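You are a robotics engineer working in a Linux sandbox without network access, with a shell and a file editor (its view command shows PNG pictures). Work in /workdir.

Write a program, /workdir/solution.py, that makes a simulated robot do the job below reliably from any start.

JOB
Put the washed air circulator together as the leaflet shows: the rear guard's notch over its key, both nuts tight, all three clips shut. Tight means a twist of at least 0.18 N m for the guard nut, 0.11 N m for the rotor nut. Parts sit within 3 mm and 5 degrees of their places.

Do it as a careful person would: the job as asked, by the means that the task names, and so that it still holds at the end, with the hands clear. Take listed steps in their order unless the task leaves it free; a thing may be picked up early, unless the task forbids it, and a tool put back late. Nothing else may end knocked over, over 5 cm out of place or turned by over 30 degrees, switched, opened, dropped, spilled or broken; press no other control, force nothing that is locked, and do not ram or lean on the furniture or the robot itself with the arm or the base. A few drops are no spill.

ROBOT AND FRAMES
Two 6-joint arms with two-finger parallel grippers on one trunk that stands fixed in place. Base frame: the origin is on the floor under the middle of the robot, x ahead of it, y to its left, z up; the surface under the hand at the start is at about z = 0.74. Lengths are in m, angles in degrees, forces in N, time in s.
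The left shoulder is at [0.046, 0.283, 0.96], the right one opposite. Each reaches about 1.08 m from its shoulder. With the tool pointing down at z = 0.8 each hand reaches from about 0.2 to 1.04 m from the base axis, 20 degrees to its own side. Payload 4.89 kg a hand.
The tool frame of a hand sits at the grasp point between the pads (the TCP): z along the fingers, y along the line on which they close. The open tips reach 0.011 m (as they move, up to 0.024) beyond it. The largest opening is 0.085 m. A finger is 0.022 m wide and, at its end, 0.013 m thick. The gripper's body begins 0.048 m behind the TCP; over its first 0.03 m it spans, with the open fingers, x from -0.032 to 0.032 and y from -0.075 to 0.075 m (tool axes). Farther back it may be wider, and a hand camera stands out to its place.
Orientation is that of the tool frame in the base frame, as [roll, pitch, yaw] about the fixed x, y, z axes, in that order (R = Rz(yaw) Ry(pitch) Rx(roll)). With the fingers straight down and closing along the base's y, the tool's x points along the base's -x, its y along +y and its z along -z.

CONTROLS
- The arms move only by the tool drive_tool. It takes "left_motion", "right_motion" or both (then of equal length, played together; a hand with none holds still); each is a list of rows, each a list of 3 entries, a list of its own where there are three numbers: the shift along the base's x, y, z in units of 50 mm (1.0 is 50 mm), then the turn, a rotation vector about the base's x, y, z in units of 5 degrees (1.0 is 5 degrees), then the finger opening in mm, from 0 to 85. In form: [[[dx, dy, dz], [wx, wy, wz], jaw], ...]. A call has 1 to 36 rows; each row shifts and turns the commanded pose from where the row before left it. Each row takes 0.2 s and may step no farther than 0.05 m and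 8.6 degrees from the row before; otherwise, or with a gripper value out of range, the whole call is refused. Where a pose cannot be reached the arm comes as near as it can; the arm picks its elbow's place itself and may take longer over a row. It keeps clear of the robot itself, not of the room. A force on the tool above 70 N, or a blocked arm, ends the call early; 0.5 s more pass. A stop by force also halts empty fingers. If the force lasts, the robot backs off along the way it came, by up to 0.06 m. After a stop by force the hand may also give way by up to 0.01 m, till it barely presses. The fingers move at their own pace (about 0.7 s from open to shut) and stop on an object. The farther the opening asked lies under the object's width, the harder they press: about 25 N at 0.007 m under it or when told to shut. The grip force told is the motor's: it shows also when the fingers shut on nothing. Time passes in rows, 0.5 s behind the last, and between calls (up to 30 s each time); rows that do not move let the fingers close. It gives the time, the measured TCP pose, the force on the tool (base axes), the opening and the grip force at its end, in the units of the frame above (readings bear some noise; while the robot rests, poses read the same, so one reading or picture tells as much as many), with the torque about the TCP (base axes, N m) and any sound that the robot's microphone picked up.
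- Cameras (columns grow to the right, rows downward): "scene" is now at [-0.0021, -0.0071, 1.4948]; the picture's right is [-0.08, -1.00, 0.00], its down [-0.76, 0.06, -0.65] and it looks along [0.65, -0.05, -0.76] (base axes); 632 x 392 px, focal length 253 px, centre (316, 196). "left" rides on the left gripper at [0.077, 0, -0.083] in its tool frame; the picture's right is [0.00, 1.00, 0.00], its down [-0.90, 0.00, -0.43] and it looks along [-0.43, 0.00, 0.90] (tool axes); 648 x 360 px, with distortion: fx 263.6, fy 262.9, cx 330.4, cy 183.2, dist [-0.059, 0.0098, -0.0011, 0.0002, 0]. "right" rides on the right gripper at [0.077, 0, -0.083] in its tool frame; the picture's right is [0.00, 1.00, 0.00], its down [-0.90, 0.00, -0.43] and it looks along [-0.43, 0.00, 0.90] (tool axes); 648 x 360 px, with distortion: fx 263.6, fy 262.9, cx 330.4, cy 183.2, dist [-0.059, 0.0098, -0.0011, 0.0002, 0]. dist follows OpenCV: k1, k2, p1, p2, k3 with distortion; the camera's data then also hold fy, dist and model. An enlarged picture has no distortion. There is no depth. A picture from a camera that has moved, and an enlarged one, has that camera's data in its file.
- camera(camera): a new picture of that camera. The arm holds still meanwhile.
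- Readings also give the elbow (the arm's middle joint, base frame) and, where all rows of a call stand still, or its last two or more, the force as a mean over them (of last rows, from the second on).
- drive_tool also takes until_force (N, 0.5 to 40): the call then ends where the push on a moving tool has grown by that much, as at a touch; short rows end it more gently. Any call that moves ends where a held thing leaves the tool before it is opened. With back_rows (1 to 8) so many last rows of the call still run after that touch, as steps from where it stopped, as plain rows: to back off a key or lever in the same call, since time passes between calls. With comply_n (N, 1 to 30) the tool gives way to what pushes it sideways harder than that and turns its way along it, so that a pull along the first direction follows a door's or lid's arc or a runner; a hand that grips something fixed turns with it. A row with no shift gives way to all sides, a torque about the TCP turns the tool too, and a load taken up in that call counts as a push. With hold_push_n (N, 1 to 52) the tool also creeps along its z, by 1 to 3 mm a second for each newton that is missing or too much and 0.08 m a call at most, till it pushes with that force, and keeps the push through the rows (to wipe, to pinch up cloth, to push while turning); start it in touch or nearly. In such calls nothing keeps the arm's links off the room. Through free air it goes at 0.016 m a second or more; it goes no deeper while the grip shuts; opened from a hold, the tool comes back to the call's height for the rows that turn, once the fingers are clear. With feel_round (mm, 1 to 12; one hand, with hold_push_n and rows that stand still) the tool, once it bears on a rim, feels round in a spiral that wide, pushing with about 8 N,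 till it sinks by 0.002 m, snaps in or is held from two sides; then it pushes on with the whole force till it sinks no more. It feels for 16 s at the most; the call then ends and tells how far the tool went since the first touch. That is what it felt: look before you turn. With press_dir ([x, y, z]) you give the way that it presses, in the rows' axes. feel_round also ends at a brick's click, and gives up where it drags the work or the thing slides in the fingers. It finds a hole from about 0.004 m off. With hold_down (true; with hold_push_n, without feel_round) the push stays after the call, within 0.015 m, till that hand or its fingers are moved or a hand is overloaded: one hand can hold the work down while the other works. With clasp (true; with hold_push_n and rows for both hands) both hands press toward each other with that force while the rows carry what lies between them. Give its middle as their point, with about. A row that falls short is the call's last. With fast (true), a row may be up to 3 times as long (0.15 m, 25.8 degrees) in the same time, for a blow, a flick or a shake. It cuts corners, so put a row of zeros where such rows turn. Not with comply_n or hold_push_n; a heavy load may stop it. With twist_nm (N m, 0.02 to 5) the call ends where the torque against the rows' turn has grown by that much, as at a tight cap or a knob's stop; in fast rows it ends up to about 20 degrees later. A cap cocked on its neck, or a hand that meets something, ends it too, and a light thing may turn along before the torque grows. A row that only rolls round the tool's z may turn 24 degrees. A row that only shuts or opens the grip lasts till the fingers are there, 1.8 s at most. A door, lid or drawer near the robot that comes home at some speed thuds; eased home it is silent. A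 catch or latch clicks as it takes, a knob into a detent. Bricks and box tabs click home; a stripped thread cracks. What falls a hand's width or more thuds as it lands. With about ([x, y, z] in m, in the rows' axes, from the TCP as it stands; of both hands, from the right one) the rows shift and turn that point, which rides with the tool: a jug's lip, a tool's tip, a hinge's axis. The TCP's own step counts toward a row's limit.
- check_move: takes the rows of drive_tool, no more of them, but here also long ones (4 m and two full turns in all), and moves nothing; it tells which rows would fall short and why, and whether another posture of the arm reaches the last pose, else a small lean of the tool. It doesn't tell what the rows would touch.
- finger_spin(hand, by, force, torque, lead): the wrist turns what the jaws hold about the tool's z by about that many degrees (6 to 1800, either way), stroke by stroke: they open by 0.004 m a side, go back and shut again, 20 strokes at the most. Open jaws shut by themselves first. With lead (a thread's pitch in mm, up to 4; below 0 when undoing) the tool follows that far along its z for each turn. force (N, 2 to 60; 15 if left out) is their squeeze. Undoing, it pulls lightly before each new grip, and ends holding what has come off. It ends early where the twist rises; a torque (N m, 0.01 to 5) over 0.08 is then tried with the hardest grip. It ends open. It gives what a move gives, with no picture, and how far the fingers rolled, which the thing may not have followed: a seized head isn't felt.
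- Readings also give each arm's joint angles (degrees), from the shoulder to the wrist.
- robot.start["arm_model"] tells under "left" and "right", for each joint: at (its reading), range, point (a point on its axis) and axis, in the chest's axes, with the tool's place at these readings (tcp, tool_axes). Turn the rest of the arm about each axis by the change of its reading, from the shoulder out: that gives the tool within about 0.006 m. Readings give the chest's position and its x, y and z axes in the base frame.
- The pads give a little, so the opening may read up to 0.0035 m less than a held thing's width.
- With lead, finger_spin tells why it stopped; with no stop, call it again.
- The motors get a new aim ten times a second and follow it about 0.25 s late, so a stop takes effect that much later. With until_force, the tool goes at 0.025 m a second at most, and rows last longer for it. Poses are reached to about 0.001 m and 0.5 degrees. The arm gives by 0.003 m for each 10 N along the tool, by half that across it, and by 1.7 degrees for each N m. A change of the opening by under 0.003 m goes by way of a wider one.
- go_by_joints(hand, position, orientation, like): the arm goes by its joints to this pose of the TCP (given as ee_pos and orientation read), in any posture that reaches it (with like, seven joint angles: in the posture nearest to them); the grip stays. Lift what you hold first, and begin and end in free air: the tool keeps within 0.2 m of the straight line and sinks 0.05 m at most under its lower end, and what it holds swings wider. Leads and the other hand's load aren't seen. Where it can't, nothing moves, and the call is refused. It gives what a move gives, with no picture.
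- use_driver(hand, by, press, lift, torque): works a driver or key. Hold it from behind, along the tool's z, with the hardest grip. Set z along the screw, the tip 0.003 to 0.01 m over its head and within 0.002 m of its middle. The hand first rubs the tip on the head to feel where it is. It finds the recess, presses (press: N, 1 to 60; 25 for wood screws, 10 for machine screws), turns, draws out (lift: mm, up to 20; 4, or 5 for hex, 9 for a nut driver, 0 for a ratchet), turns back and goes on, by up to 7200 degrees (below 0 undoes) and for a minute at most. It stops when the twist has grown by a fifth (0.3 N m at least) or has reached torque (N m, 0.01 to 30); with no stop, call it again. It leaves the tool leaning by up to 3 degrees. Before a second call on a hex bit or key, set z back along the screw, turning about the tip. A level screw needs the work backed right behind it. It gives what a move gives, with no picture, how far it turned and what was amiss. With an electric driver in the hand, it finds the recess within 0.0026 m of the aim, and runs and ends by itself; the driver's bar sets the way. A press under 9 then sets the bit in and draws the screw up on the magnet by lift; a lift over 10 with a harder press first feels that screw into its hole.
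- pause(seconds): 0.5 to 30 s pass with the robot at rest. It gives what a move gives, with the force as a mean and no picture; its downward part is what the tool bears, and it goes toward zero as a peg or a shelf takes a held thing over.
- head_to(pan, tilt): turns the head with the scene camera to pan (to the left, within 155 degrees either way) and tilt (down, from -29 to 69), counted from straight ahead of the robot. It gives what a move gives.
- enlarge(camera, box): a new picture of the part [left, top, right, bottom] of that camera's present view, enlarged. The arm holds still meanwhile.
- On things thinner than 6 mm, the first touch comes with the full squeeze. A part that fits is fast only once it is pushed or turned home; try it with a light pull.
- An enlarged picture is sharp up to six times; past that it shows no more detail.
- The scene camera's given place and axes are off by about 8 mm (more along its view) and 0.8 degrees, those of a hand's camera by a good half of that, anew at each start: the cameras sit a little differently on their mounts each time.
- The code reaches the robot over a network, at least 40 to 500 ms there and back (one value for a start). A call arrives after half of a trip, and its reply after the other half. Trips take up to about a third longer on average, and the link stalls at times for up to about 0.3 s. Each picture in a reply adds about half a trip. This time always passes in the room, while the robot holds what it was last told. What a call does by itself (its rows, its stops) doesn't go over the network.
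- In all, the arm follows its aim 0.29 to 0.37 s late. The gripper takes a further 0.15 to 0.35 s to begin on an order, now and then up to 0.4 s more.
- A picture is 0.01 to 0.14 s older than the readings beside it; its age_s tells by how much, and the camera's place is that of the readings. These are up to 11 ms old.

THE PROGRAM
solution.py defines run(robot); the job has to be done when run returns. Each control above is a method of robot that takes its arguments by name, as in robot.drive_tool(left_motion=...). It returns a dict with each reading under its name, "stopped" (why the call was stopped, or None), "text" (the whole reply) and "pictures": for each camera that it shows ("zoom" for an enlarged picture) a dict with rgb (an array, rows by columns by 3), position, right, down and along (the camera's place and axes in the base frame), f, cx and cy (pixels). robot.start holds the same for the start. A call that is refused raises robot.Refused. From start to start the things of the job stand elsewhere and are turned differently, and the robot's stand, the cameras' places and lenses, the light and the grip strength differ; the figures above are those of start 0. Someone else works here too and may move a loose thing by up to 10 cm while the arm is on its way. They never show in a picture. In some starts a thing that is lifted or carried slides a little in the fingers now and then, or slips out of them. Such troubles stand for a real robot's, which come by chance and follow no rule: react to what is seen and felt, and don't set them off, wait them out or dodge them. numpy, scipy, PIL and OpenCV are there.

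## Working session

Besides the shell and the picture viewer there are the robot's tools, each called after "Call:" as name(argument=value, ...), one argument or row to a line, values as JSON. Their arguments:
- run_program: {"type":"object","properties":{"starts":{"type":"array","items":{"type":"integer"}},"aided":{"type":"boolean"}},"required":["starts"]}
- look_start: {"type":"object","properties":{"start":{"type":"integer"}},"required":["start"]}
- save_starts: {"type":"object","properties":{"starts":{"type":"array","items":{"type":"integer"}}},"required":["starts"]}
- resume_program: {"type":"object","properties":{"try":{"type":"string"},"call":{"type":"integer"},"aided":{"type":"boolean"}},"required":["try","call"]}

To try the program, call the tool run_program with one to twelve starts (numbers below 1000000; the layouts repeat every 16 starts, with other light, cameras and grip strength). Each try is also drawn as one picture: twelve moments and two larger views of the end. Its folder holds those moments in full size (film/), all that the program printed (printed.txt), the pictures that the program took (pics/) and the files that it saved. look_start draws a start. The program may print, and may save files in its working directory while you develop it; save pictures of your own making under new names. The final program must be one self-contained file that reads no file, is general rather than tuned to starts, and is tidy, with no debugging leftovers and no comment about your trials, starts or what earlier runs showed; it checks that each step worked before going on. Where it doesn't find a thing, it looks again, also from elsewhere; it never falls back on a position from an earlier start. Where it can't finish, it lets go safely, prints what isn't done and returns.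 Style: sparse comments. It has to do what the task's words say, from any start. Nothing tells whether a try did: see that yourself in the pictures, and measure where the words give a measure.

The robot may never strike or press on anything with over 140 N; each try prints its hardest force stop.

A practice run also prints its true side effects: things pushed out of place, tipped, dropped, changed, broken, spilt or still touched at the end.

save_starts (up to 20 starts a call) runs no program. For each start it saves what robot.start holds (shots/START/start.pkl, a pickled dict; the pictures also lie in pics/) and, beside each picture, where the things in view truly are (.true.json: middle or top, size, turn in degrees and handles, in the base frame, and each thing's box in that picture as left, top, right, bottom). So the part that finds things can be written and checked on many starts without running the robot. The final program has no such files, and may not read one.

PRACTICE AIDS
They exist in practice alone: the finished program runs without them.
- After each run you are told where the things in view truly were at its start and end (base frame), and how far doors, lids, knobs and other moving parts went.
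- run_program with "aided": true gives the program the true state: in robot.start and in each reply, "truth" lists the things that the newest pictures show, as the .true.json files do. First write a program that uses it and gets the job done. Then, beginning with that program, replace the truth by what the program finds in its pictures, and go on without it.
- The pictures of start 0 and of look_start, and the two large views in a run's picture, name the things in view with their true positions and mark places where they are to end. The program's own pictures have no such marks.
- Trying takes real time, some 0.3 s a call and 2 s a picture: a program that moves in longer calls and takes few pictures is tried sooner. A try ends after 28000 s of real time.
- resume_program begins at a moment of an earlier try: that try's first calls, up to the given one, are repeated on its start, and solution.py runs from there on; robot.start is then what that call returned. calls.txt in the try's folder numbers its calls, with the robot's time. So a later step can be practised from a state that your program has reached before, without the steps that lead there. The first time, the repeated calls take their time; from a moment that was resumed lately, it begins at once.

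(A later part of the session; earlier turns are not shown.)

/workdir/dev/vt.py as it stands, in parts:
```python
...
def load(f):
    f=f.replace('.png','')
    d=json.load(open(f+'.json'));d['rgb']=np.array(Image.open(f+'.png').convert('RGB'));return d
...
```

View /workdir/pics/m.png

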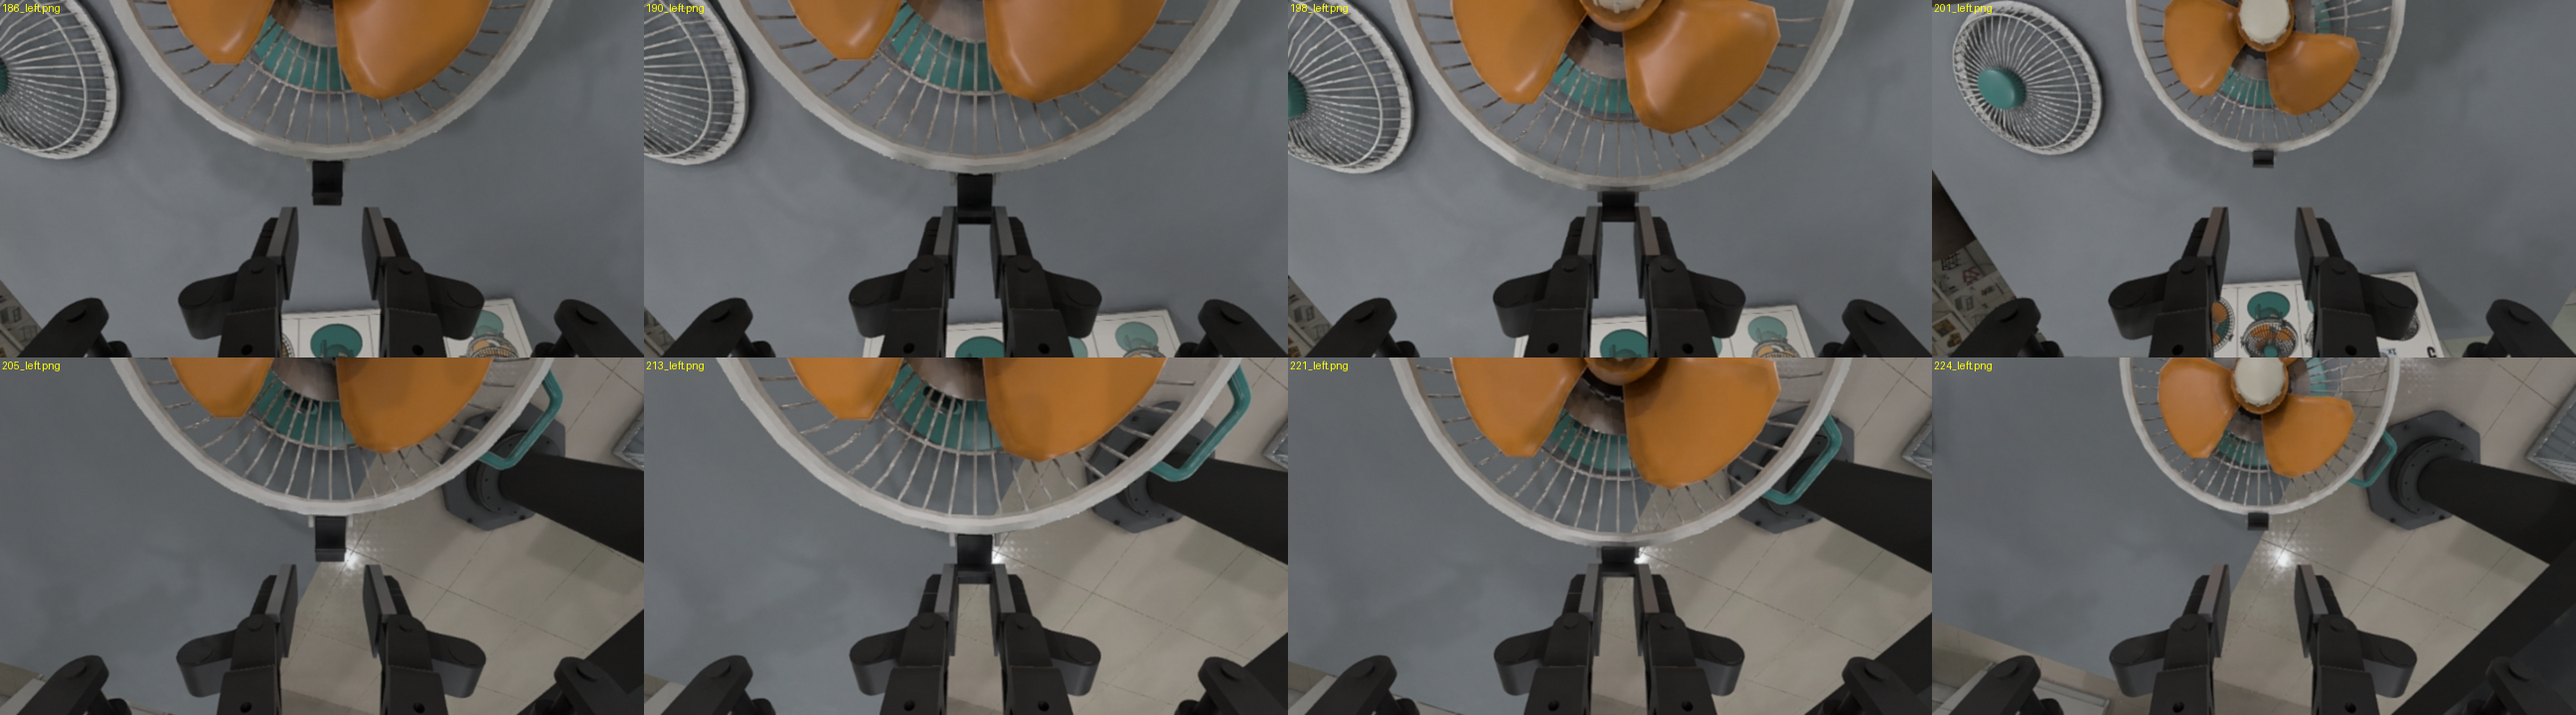

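View /workdir/runs/015_start3/film.png

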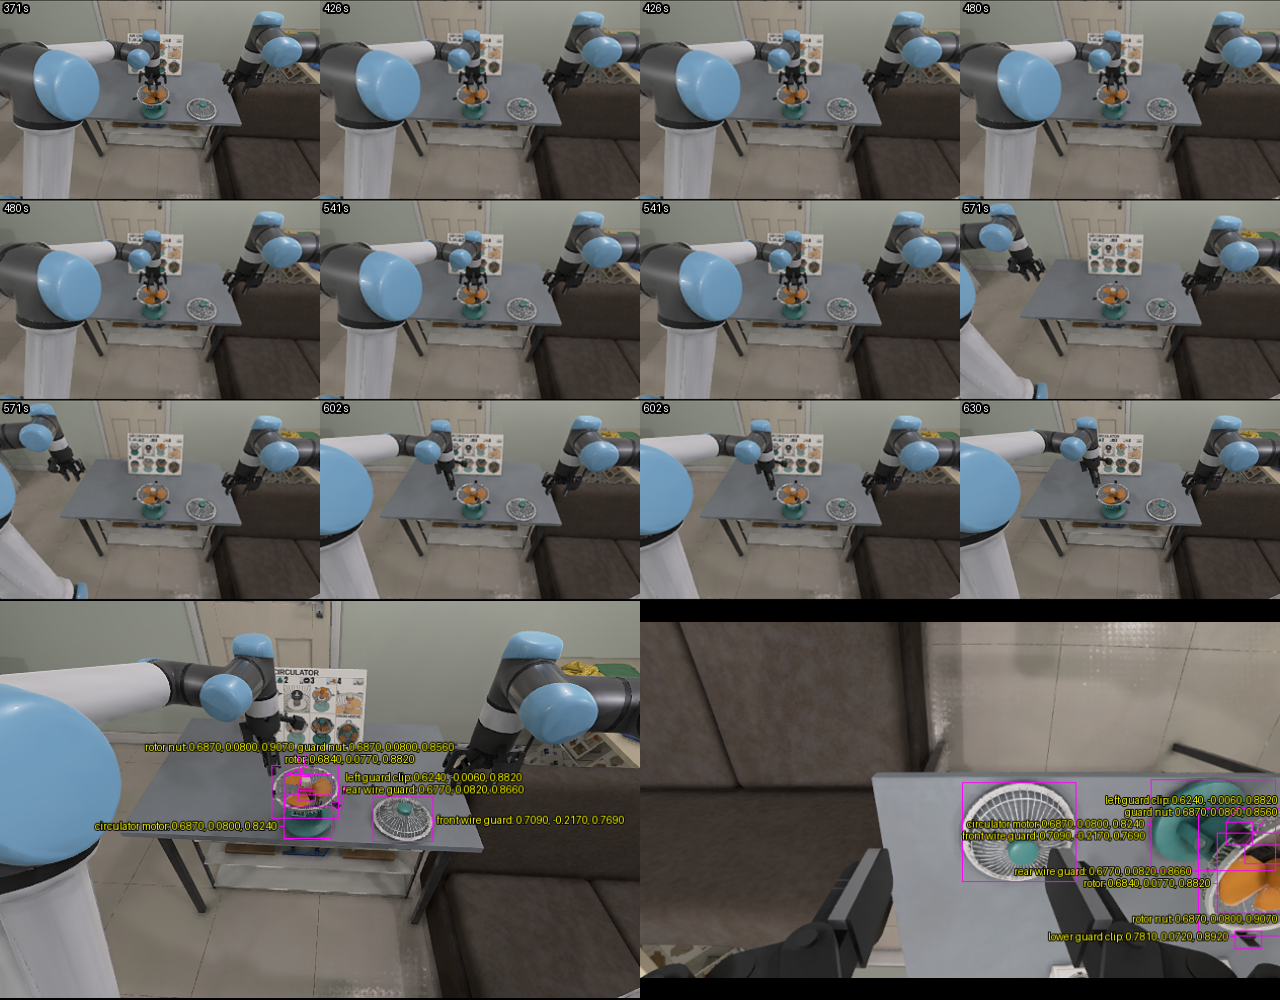

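```bash
cd /workdir; sed -n 126,150p runs/015*/calls.txt | tr '\n' ';'; echo; sed -n 126,150p runs/014*/calls.txt | tr '\n' ';'
```

```text
126 479.6 s finger_spin;127 479.6 s camera;128 541.2 s finger_spin;129 541.3 s camera;130 542.8 s drive_tool;131 542.9 s camera;132 545.8 s drive_tool;133 547.8 s drive_tool;134 549.4 s drive_tool;135 550.4 s drive_tool;136 551.8 s drive_tool;137 554.1 s drive_tool;138 556.8 s drive_tool;139 560.8 s drive_tool;140 560.9 s camera;141 562.2 s drive_tool;142 563.2 s drive_tool;143 563.3 s camera;144 564.6 s drive_tool;145 564.7 s camera;146 566.6 s drive_tool;147 567.8 s drive_tool;148 567.9 s camera;149 570.9 s drive_tool;150 573.9 s drive_tool;
126 481.2 s finger_spin;127 481.3 s camera;128 542.9 s finger_spin;129 543.0 s camera;130 544.5 s drive_tool;131 544.6 s camera;132 547.5 s drive_tool;133 549.5 s drive_tool;134 551.1 s drive_tool;135 552.1 s drive_tool;136 553.5 s drive_tool;137 555.8 s drive_tool;138 558.8 s drive_tool;139 562.8 s drive_tool;140 562.9 s camera;141 564.2 s drive_tool;142 565.2 s drive_tool;143 565.3 s camera;144 568.6 s drive_tool;145 568.7 s camera;146 570.2 s drive_tool;147 571.4 s drive_tool;148 571.5 s camera;149 574.6 s drive_tool;
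```

```bash
cd /workdir && ls -la . dev runs && cat dev/x0.py && cat dev/vt.py
```

```text
.:
total 36
drwxr-xr-x  7 agent agent 4096 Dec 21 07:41 .
drwxr-xr-x 22 root  root  4096 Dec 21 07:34 ..
drwxr-xr-x  2 agent agent 4096 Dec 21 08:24 dev
-rw-r--r--  1 agent agent  393 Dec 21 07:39 mont.py
drwxr-xr-x  2 agent agent 4096 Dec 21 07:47 pics
drwxr-xr-x 16 agent agent 4096 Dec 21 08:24 runs
drwxr-xr-x 18 agent agent 4096 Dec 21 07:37 shots
-rw-r--r--  1 agent agent 3788 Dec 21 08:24 solution.py
drwxr-xr-x  3 agent agent 4096 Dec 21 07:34 start0

dev:
total 72
drwxr-xr-x 2 agent agent 4096 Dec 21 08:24 .
drwxr-xr-x 7 agent agent 4096 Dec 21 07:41 ..
-rw-r--r-- 1 agent agent 1280 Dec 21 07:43 ba.py
-rw-r--r-- 1 agent agent  176 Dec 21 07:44 c3.npy
-rw-r--r-- 1 agent agent 1286 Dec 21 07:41 e1.py
-rw-r--r-- 1 agent agent 1392 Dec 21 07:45 e2.py
-rw-r--r-- 1 agent agent  825 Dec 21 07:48 e3.py
-rw-r--r-- 1 agent agent 1145 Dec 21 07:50 e4.py
-rw-r--r-- 1 agent agent  406 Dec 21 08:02 e5.py
-rw-r--r-- 1 agent agent  853 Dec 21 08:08 e6.py
-rw-r--r-- 1 agent agent 1721 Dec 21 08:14 e7.py
-rw-r--r-- 1 agent agent  934 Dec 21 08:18 e8.py
-rw-r--r-- 1 agent agent 1000 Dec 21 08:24 e9.py
-rw-r--r-- 1 agent agent 1810 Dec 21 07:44 geo.py
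-rw-r--r-- 1 agent agent 1098 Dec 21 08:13 geo2.py
-rw-r--r-- 1 agent agent 1257 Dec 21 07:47 side.py
-rw-r--r-- 1 agent agent 2485 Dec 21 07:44 vt.py
-rw-r--r-- 1 agent agent 2788 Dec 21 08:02 x0.py

runs:
total 64
drwxr-xr-x 16 agent agent 4096 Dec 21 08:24 .
drwxr-xr-x  7 agent agent 4096 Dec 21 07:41 ..
drwxr-xr-x  3 agent agent 4096 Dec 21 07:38 002_start3
drwxr-xr-x  4 agent agent 4096 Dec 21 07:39 003_start3
drwxr-xr-x  4 agent agent 4096 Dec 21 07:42 004_start3
drwxr-xr-x  4 agent agent 4096 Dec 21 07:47 005_start3
drwxr-xr-x  4 agent agent 4096 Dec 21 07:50 006_start3
drwxr-xr-x  4 agent agent 4096 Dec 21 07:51 007_start3
drwxr-xr-x  4 agent agent 4096 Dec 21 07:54 008_start3
drwxr-xr-x  4 agent agent 4096 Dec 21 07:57 009_start3
drwxr-xr-x  4 agent agent 4096 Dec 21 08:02 010_start3
drwxr-xr-x  4 agent agent 4096 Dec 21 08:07 011_start3
drwxr-xr-x  4 agent agent 4096 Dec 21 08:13 012_start3
drwxr-xr-x  4 agent agent 4096 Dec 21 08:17 013_start3
drwxr-xr-x  4 agent agent 4096 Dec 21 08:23 014_start3
drwxr-xr-x  4 agent agent 4096 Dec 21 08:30 015_start3
import numpy as np, pickle
from scipy.spatial.transform import Rotation as Rot
def ori(yaw=0,lean=0,az=0):
    R=Rot.from_euler('z',yaw,degrees=True).as_matrix()@np.diag([-1.,1,-1])
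    a=np.radians(az)
    return Rot.from_rotvec(np.radians(lean)*np.array([np.sin(a),-np.cos(a),0])).as_matrix()@R
class H:
    def __init__(s,robot,hand):
        s.r=robot;s.h=hand;s.upd(robot.start);s.jaw=min(85,s.gap*1000)
    def upd(s,r):
        h=s.h
        if h+'_ee_pos' in r:
            s.p=np.array(r[h+'_ee_pos']);s.R=Rot.from_euler('xyz',r[h+'_orientation'],degrees=True).as_matrix()
            s.gap=r[h+'_finger_gap'];s.f=np.array(r[h+'_force']);s.tq=np.array(r[h+'_ft_torque']);s.last=r
        return r
    def show(s,t=''):
        r=s.last;h=s.h
        print(t,'t',r['clock'],s.p,r[h+'_orientation'],'F',s.f,'T',s.tq,'gap',s.gap,r[h+'_grasp_force'],r[h+'_joint angles'],r['stopped'],{k:v for k,v in r.items() if not k.startswith(('left','right','chest','head','text','pict','truth','clock','stopped','arm_model'))})
    def move(s,p=None,R=None,jaw=None,step=.04,ang=8,d=None,hold=0,**k):
        if d is not None:p=s.p+d
        p=s.p if p is None else np.array(p,float);R=s.R if R is None else R
        if jaw is not None:s.jaw=jaw
        dp=p-s.p;w=Rot.from_matrix(R@s.R.T).as_rotvec(degrees=True)
        n=max(1,int(np.ceil(max(np.linalg.norm(dp)/step,np.linalg.norm(w)/ang))))
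        rows=[[list(dp/n/.05),list(w/n/5),float(s.jaw)]]*n+[[[0,0,0],[0,0,0],float(s.jaw)]]*hold
        while rows:
            r=s.upd(s.r.drive_tool(**{s.h+'_motion':rows[:36]},**k));rows=rows[36:]
            if r['stopped']:break
        return r
    def grip(s,jaw):
        s.jaw=jaw
        return s.upd(s.r.drive_tool(**{s.h+'_motion':[[[0,0,0],[0,0,0],float(jaw)]]}))
    def cam(s):
        return s.r.camera(camera=s.h)
    def zoom(s,P,rad):
        C=s.p+s.R@[.077,0,-.083]
        v=s.R.T@(np.array(P)-C)
        x=v[1];y=v@[-.902,0,-.431];z=v@[-.431,0,.902]
        u=330.4+263.6*x/z;w=183.2+263*y/z;k=263*rad/z
        b=[max(0,u-k*1.8),max(0,w-k),min(648,u+k*1.8),min(360,w+k)]
        return s.r.enlarge(camera=s.h,box=[int(a) for a in b])
    def view(s,P,dist,R,off=0):
        a=np.radians(25.5-off)
        d=R@np.array([-np.sin(a),0,np.cos(a)])
        C=np.array(P)-d*dist
        s.move(C-R@[.077,0,-.083],R);s.show('view')
def T(robot,name):
    for t in robot.start['truth']:
        if t['name']==name:return t
def tr(r,*names):
    print('   TRUTH',[(x['name'],x['centre'],x.get('yaw'),x.get('tilt'),x.get('now')) for x in r['truth'] if any(n in x['name'] for n in names)])
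def exact(L,p,R,tol=.0004):
    for i in range(5):
        L.move(p,R,step=.02)
        if np.linalg.norm((L.p-p)[:2])<tol:break
def Rz(a):return Rot.from_euler('z',a,degrees=True).as_matrix()
import numpy as np, json, cv2, glob
from PIL import Image
from scipy.spatial.transform import Rotation as Rot
from scipy.optimize import least_squares
from scipy import ndimage as ndi
def load(f):
    f=f.replace('.png','')
    d=json.load(open(f+'.json'));d['rgb']=np.array(Image.open(f+'.png').convert('RGB'));return d
def pose(d,c):
    R=np.array([d['right'],d['down'],d['along']],float).T
    u,_,v=np.linalg.svd(R);R=u@v
    return np.array(d['position'])+R@c[:3],R@Rot.from_rotvec(c[3:6]).as_matrix()
def proj(d,P,c=np.zeros(6)):
    p,R=pose(d,c);q=(np.atleast_2d(P)-p)@R
    x=q[:,0]/q[:,2];y=q[:,1]/q[:,2]
    if 'dist' in d:
        k1,k2,p1,p2,k3=d['dist'];r=x*x+y*y;s=1+k1*r+k2*r*r+k3*r**3
        x,y=x*s+2*p1*x*y+p2*(r+2*x*x),y*s+p1*(r+2*y*y)+2*p2*x*y
    return np.c_[d['cx']+d['f']*x,d['cy']+d.get('fy',d['f'])*y]
def circ(c,r,n=72):
    a=np.arange(n)*2*np.pi/n
    return np.array(c)+r*np.c_[np.cos(a),np.sin(a),0*a]
def rect(d,c,cen,half,res=.0002):
    g=np.arange(-half,half,res);X,Y=np.meshgrid(g,-g)
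    P=np.c_[X.ravel()+cen[0],Y.ravel()+cen[1],np.full(X.size,cen[2])]
    uv=proj(d,P,c).reshape(*X.shape,2).astype(np.float32)
    return cv2.remap(d['rgb'],uv[...,0],uv[...,1],cv2.INTER_CUBIC)
def rays(d,uv,c):
    p,R=pose(d,c)
    n=(uv-[d['cx'],d['cy']])/[d['f'],d.get('fy',d['f'])]
    if 'dist' in d:n=cv2.undistortPoints(n[:,None],np.eye(3),np.array(d['dist'],float))[:,0]
    return p,np.c_[n,np.ones(len(n))]@R.T
def onz(d,uv,z,c):
    p,v=rays(d,np.atleast_2d(uv).astype(float),c);return p+v*((z-p[2])/v[:,2])[:,None]
def feat(d,k):
    I=d['rgb'].astype(np.float32)
    if k=='L':return I.mean(2)
    if k=='teal':return (I[...,1]-I[...,0])*2
    if k=='or':return I[...,0]-I[...,2]
def edges(d,c,cen,r,k,pol,w,thr=2,n=90):
    a=proj(d,circ(cen,r,n),c);b=proj(d,circ(cen,r+.0001,n),c)
    t=np.roll(a,1,0)-np.roll(a,-1,0);nn=np.c_[t[:,1],-t[:,0]];nn/=np.linalg.norm(nn,axis=1)[:,None]
    nn*=np.sign(((b-a)*nn).sum(1))[:,None]
    wp=max(2,w*d['f']/np.linalg.norm(np.array(d['position'])-cen))
    s=np.arange(-wp-2,wp+2.01,.5)
    U=a[:,None]+nn[:,None]*s[None,:,None]
    F=ndi.map_coordinates(feat(d,k),[U[...,1],U[...,0]],order=1,cval=np.nan)
    G=pol*ndi.gaussian_filter1d(F,2,axis=1,order=1)*2
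    ok=~np.isnan(G).any(1);G=np.nan_to_num(G)
    j=G[:,3:-3].argmax(1)+3;i=np.arange(n)
    g0,g1,g2=G[i,j-1],G[i,j],G[i,j+1]
    ok&=(g1>thr)&(g1>=g0)&(g1>=g2)
    o=s[j]+.25*(g0-g2)/np.minimum(g0-2*g1+g2,-1e-6)
    return (a+nn*o[:,None])[ok]
```

```bash
cd /workdir && cat dev/geo.py && cat dev/e9.py && ls shots/3 shots/3/pics && cat mont.py
```

```text
import sys;sys.path.insert(0,'dev')
from vt import *
R='runs/004_start3/pics/'
D={int(f.split('/')[-1][:3]):load(f) for f in glob.glob(R+'*.png')}
C={'base':(0,.748,.075,'teal',-1,[4,5,8,9,11,12,16,17]),
 'body':(0,.84,.038,'L',-1,[5,9,12,17]),
 'boss':(0,.86,.013,'teal',1,[5,9]),
 'collar':(0,.866,.0063,'L',-1,[5,9,12,17]),
 'plate':(1,.742,.037,'L',-1,[4,8,11,16,21,22,23,25,28]),
 'hole':(1,.742,.0135,'L',1,[4,8,11,16,21,22,23,25,28]),
 'rimo':(1,.778,.091,'L',-1,[11,16,21,22,25]),
 'rimi':(1,.778,.084,'L',1,[11,16,21,22,25,26,28]),
}
x=np.r_[np.zeros(6),.687,.079,.7665,.3805,[v for c in C.values() for v in c[1:3]]]
x0=x.copy()
for w in (.005,.003,.002,.0015,.001):
    O=[]
    for q,(n,c) in enumerate(C.items()):
        for i in c[5]:
            e=edges(D[i],x[:6],np.r_[x[6+2*c[0]:8+2*c[0]],x[10+2*q]],x[11+2*q],c[3],c[4],w)
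            if len(e):O.append((q,c[0],i,e))
    def res(x,cat=True):
        o=[(np.linalg.norm(onz(D[i],e,x[10+2*q],x[:6])[:,:2]-x[6+2*k:8+2*k],axis=1)-x[11+2*q])*1000*(1 if 'dist' in D[i] else 2) for q,k,i,e in O]
        return np.r_[np.concatenate(o),(x-x0)*100] if cat else o
    x=least_squares(res,x,loss='cauchy',f_scale=w*300,x_scale=.005).x
print(x[:3]*1000,np.degrees(x[3:6]),x[6:10])
for q,n in enumerate(C):print(n,x[10+2*q:12+2*q].round(4),[(i,round(np.median(abs(r)),2)) for (qq,k,i,e),r in zip(O,res(x,False)) if qq==q].__repr__().replace('np.float64',''))
np.save('dev/c3.npy',x[:6])
for q,k,i,e in O:
    for u in e:cv2.circle(D[i]['rgb'],tuple(np.round(u).astype(int)),0,(255,0,0),-1)
    for u in proj(D[i],circ(np.r_[x[6+2*k:8+2*k],x[10+2*q]],x[11+2*q],50),x[:6]):cv2.circle(D[i]['rgb'],tuple(np.round(u).astype(int)),0,(255,255,0),-1)
Image.fromarray(np.vstack([np.hstack([D[i]['rgb'] for i in r]) for r in ([5,12],[22,28])])).save('pics/m.png')
def run(robot):
    L=H(robot,'left');m=np.array([.6863,.0794,0])
    for a,yaw,jaw in ((-5,-5,14),(115,115,0)):
        e=np.array([np.cos(np.radians(a)),np.sin(np.radians(a)),0]);R=ori(yaw)
        P=m+e*.121+[0,0,.8765+.024]
        L.move(P+[0,0,.09],R,jaw=32);L.move(P+[0,0,.02]);L.cam();exact(L,P+[0,0,.02],R);L.move(P,step=.003,until_force=3);L.show('down')
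        L.grip(jaw);L.show('grip');L.cam()
        for th in (20,40,55,70,80,90,100):
            t=np.radians(th)
            L.move(P+.019*(e*(np.cos(t)-1)+[0,0,np.sin(t)]),step=.003,hold=3);r=L.last
            print(th,'gap',L.gap,r['left_grasp_force'],'Fr %.1f Fz %.1f'%(np.dot(r['left_mean force'],e),r['left_mean force'][2]),{k:v for k,v in r.items() if not k.startswith(('left','right','chest','head','text','pict','truth','clock'))},[(x['name'][:5],x.get('now',x['centre'])) for x in r['truth'] if 'clip' in x['name'] or 'motor' in x['name']])
        L.cam();L.grip(32);L.move(d=[0,0,.08]);tr(L.cam(),'clip','motor','front')
shots/3:
pics
start.pkl

shots/3/pics:
000_left.json
000_left.png
000_left.true.json
000_right.json
000_right.png
000_right.true.json
000_scene.json
000_scene.png
000_scene.true.json
import sys
from PIL import Image, ImageDraw
out=sys.argv[1]; n=int(sys.argv[2]); fs=sys.argv[3:]
ims=[Image.open(f).convert('RGB') for f in fs]
w=max(i.width for i in ims);h=max(i.height for i in ims)
W=Image.new('RGB',(w*n,h*((len(ims)+n-1)//n)))
for k,i in enumerate(ims):
    ImageDraw.Draw(i).text((2,2),fs[k].split('/')[-1],fill=(255,255,0))
    W.paste(i,(w*(k%n),h*(k//n)))
W.save(out)
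```

```bash
cd /workdir && python3 mont.py pics/m.png 3 $(for s in 0 1 2 3; do echo shots/$s/pics/000_scene.png shots/$s/pics/000_left.png shots/$s/pics/000_right.png; done) && python3 mont.py pics/m2.png 3 $(for s in 4 5 6 7; do echo shots/$s/pics/000_scene.png shots/$s/pics/000_left.png shots/$s/pics/000_right.png; done); python3 - <<'E'
import json,glob,pickle
for s in range(16):
    T={}
    for c in ('scene','left','right'):
        d=json.load(open(f'shots/{s}/pics/000_{c}.true.json'))
        L=d if isinstance(d,list) else d.get('things',d)
        for t in L:T[t['name']]=t
    if s==0:print(T)
    st=pickle.load(open(f'shots/{s}/start.pkl','rb'))
    print(s,st['left_ee_pos'],st['right_ee_pos'])
    print('   ',[(n[:9],[round(a,2) for a in t['centre'][:2]],round(t.get('yaw',0))) for n,t in T.items() if 'clip' not in n and 'centre' in t])
E
```

```text
{'circulator motor': {'name': 'circulator motor', 'centre': [0.736, -0.174, 0.824], 'size': [0.15, 0.15, 0.169], 'yaw': -160.0, 'tilt': 0, 'foot_top_z': [0.74, 0.909], 'box': [334, 196, 409, 293]}, 'rear wire guard': {'name': 'rear wire guard', 'centre': [0.466, -0.124, 0.761], 'size': [0.182, 0.201, 0.042], 'yaw': -14.0, 'tilt': 0, 'foot_top_z': [0.74, 0.782], 'box': [346, 19, 481, 152]}, 'rotor': {'name': 'rotor', 'centre': [0.948, 0.027, 0.754], 'size': [0.14, 0.138, 0.028], 'yaw': 51.0, 'tilt': 0, 'foot_top_z': [0.74, 0.768], 'box': [414, 288, 455, 319]}, 'front wire guard': {'name': 'front wire guard', 'centre': [1.011, -0.184, 0.769], 'size': [0.182, 0.182, 0.059], 'yaw': 89.0, 'tilt': 0, 'foot_top_z': [0.74, 0.799], 'box': [322, 292, 396, 344]}, 'guard nut': {'name': 'guard nut', 'centre': [0.807, 0.096, 0.748], 'size': [0.044, 0.044, 0.015], 'yaw': -70.0, 'tilt': 0, 'foot_top_z': [0.74, 0.755], 'box': [478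, 243, 503, 264]}, 'rotor nut': {'name': 'rotor nut', 'centre': [0.786, 0.001, 0.751], 'size': [0.028, 0.028, 0.021], 'yaw': 145.0, 'tilt': 0, 'foot_top_z': [0.74, 0.761]}, 'leaflet': {'name': 'leaflet', 'centre': [0.795, 0.26, 0.873], 'size': [0.42, 0.193, 0.265], 'yaw': 0.0, 'tilt': 0, 'foot_top_z': [0.74, 1.005], 'box': [501, 158, 668, 374]}, 'lower guard clip': {'name': 'lower guard clip', 'centre': [0.437, -0.237, 0.777], 'moves': 'turns', 'axis': [-0.97, 0.24, 0.0], 'pivot': [0.44, -0.226, 0.776], 'now': -0.0, 'shut_open': [90.0, 0.0], 'box': [333, 63, 353, 78]}, 'right guard clip': {'name': 'right guard clip', 'centre': [0.567, -0.104, 0.777], 'moves': 'turns', 'axis': [0.27, -0.96, 0.0], 'pivot': [0.556, -0.107, 0.776], 'now': -0.0, 'shut_open': [90.0, 0.0], 'box': [416, 146, 428, 163]}, 'left guard clip': {'name': 'left guard clip', 'centre': [0.386, -0.058, 0.777], 'moves': 'turns', 'axis': [0.7, 0.72, 0.0], 'pivot': [0.395, -0.066, 0.776], 'now': -0.0, 'shut_open': [90.0, 0.0], 'box': [459, 22, 481, 45]}}
0 [0.577, 0.2342, 1.0232] [0.5024, -0.2489, 1.1069]
    [('circulato', [0.74, -0.17], -160), ('rear wire', [0.47, -0.12], -14), ('rotor', [0.95, 0.03], 51), ('front wir', [1.01, -0.18], 89), ('guard nut', [0.81, 0.1], -70), ('rotor nut', [0.79, 0.0], 145), ('leaflet', [0.8, 0.26], 0)]
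1 [0.5819, 0.2705, 1.1216] [0.5225, -0.2031, 1.0166]
    [('circulato', [0.75, 0.14], 127), ('rear wire', [0.9, 0.36], -93), ('rotor', [0.93, -0.16], -90), ('front wir', [0.73, -0.1], -17), ('guard nut', [0.91, 0.08], 2), ('rotor nut', [0.93, -0.06], -78)]
2 [0.6728, 0.3635, 1.0544] [0.5723, -0.2538, 1.0747]
    [('circulato', [0.78, 0.06], -20), ('rear wire', [0.77, 0.4], -7), ('rotor', [0.97, -0.21], -163), ('front wir', [0.76, -0.24], 92), ('guard nut', [0.96, 0.17], 4), ('rotor nut', [0.91, -0.09], 135)]
3 [0.5781, 0.2368, 1.1239] [0.5177, -0.2147, 1.0756]
    [('circulato', [0.69, 0.08], 90), ('rear wire', [0.76, 0.38], 93), ('rotor', [0.98, -0.21], 169), ('front wir', [0.71, -0.22], -151), ('guard nut', [1.0, 0.23], -65), ('rotor nut', [0.88, 0.03], 46)]
4 [0.5773, 0.3875, 1.0825] [0.5849, -0.1348, 1.0861]
    [('circulato', [0.77, 0.2], -90), ('rear wire', [0.79, 0.49], -158), ('rotor', [0.94, -0.1], 113), ('front wir', [0.71, -0.11], 2), ('guard nut', [0.65, 0.22], 31), ('rotor nut', [0.88, 0.24], 89)]
5 [0.5473, 0.1211, 1.0503] [0.6669, -0.421, 1.0486]
    [('circulato', [0.8, -0.26], -99), ('rear wire', [0.52, -0.17], -4), ('rotor', [0.94, -0.05], 79), ('front wir', [1.01, -0.25], -91), ('guard nut', [0.68, -0.17], -77), ('rotor nut', [0.74, -0.04], 4), ('leaflet', [0.92, 0.16], 1)]
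6 [0.6494, 0.3596, 1.0755] [0.5372, -0.1599, 1.1061]
    [('circulato', [0.8, -0.05], -18), ('rear wire', [0.55, -0.11], 99), ('rotor', [1.08, 0.14], -105), ('front wir', [1.03, -0.12], -174), ('guard nut', [0.67, 0.11], -53), ('rotor nut', [0.81, 0.13], -154), ('leaflet', [0.76, 0.29], -1)]
7 [0.5626, 0.3448, 1.0612] [0.5102, -0.2319, 1.0983]
    [('circulato', [0.76, 0.13], 26), ('rear wire', [0.81, 0.42], -135), ('rotor', [0.94, -0.17], 10), ('front wir', [0.72, -0.19], -29), ('guard nut', [0.93, 0.15], -119), ('rotor nut', [0.98, 0.08], -121)]
8 [0.5102, 0.2318, 1.0297] [0.5417, -0.1438, 1.0994]
    [('circulato', [0.79, 0.21], -65), ('rear wire', [0.79, 0.46], -5), ('rotor', [0.95, -0.19], -95), ('front wir', [0.72, -0.22], 178), ('guard nut', [0.81, 0.04], -34)]
9 [0.6364, 0.3339, 1.0401] [0.5454, -0.1291, 1.1221]
    [('circulato', [0.76, 0.18], 119), ('rear wire', [0.76, 0.52], -106), ('rotor', [0.96, -0.14], -164), ('front wir', [0.74, -0.08], -101), ('guard nut', [0.93, 0.2], -57), ('rotor nut', [0.87, 0.34], 116)]
10 [0.5535, 0.0883, 1.052] [0.4824, -0.2853, 1.1037]
    [('circulato', [0.77, -0.07], 155), ('rear wire', [0.49, -0.21], 179), ('rotor', [0.97, -0.02], 2), ('front wir', [1.06, -0.23], 11), ('guard nut', [0.68, -0.33], 81), ('rotor nut', [0.61, 0.02], -23), ('leaflet', [0.79, 0.16], 1)]
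11 [0.6031, 0.234, 1.095] [0.6159, -0.1788, 1.0574]
    [('circulato', [0.73, 0.13], 0), ('rear wire', [0.78, 0.42], -121), ('rotor', [0.98, -0.2], 94), ('front wir', [0.73, -0.14], 19), ('guard nut', [0.9, 0.09], 16), ('rotor nut', [1.0, 0.1], 105)]
12 [0.6108, 0.4163, 1.0222] [0.5961, -0.1639, 1.0275]
    [('circulato', [0.71, 0.17], 172), ('rear wire', [0.79, 0.53], -164), ('rotor', [0.95, -0.09], -147), ('front wir', [0.73, -0.04], -86), ('guard nut', [0.86, 0.27], 80), ('rotor nut', [0.77, 0.3], -144)]
13 [0.5472, 0.1225, 1.0788] [0.5518, -0.3068, 1.0316]
    [('circulato', [0.7, -0.21], -157), ('rear wire', [0.43, -0.17], 10), ('rotor', [0.97, -0.02], -102), ('front wir', [1.05, -0.25], -25), ('guard nut', [0.56, 0.01], 97), ('rotor nut', [0.68, -0.05], 167), ('leaflet', [0.82, 0.2], -3)]
14 [0.5417, 0.1449, 1.1192] [0.567, -0.4083, 1.0496]
    [('circulato', [0.81, -0.21], 162), ('rear wire', [0.52, -0.18], -78), ('rotor', [0.99, 0.0], 82), ('front wir', [1.07, -0.21], 106), ('guard nut', [0.7, -0.06], 38), ('rotor nut', [0.59, -0.02], 151), ('leaflet', [0.79, 0.22], 1)]
15 [0.5262, 0.1936, 1.0712] [0.5364, -0.1628, 1.0746]
    [('circulato', [0.81, 0.1], 135), ('rear wire', [0.78, 0.41], 46), ('rotor', [0.93, -0.15], -174), ('front wir', [0.72, -0.18], 78), ('guard nut', [0.96, 0.07], 140), ('rotor nut', [0.98, 0.15], -40)]
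```

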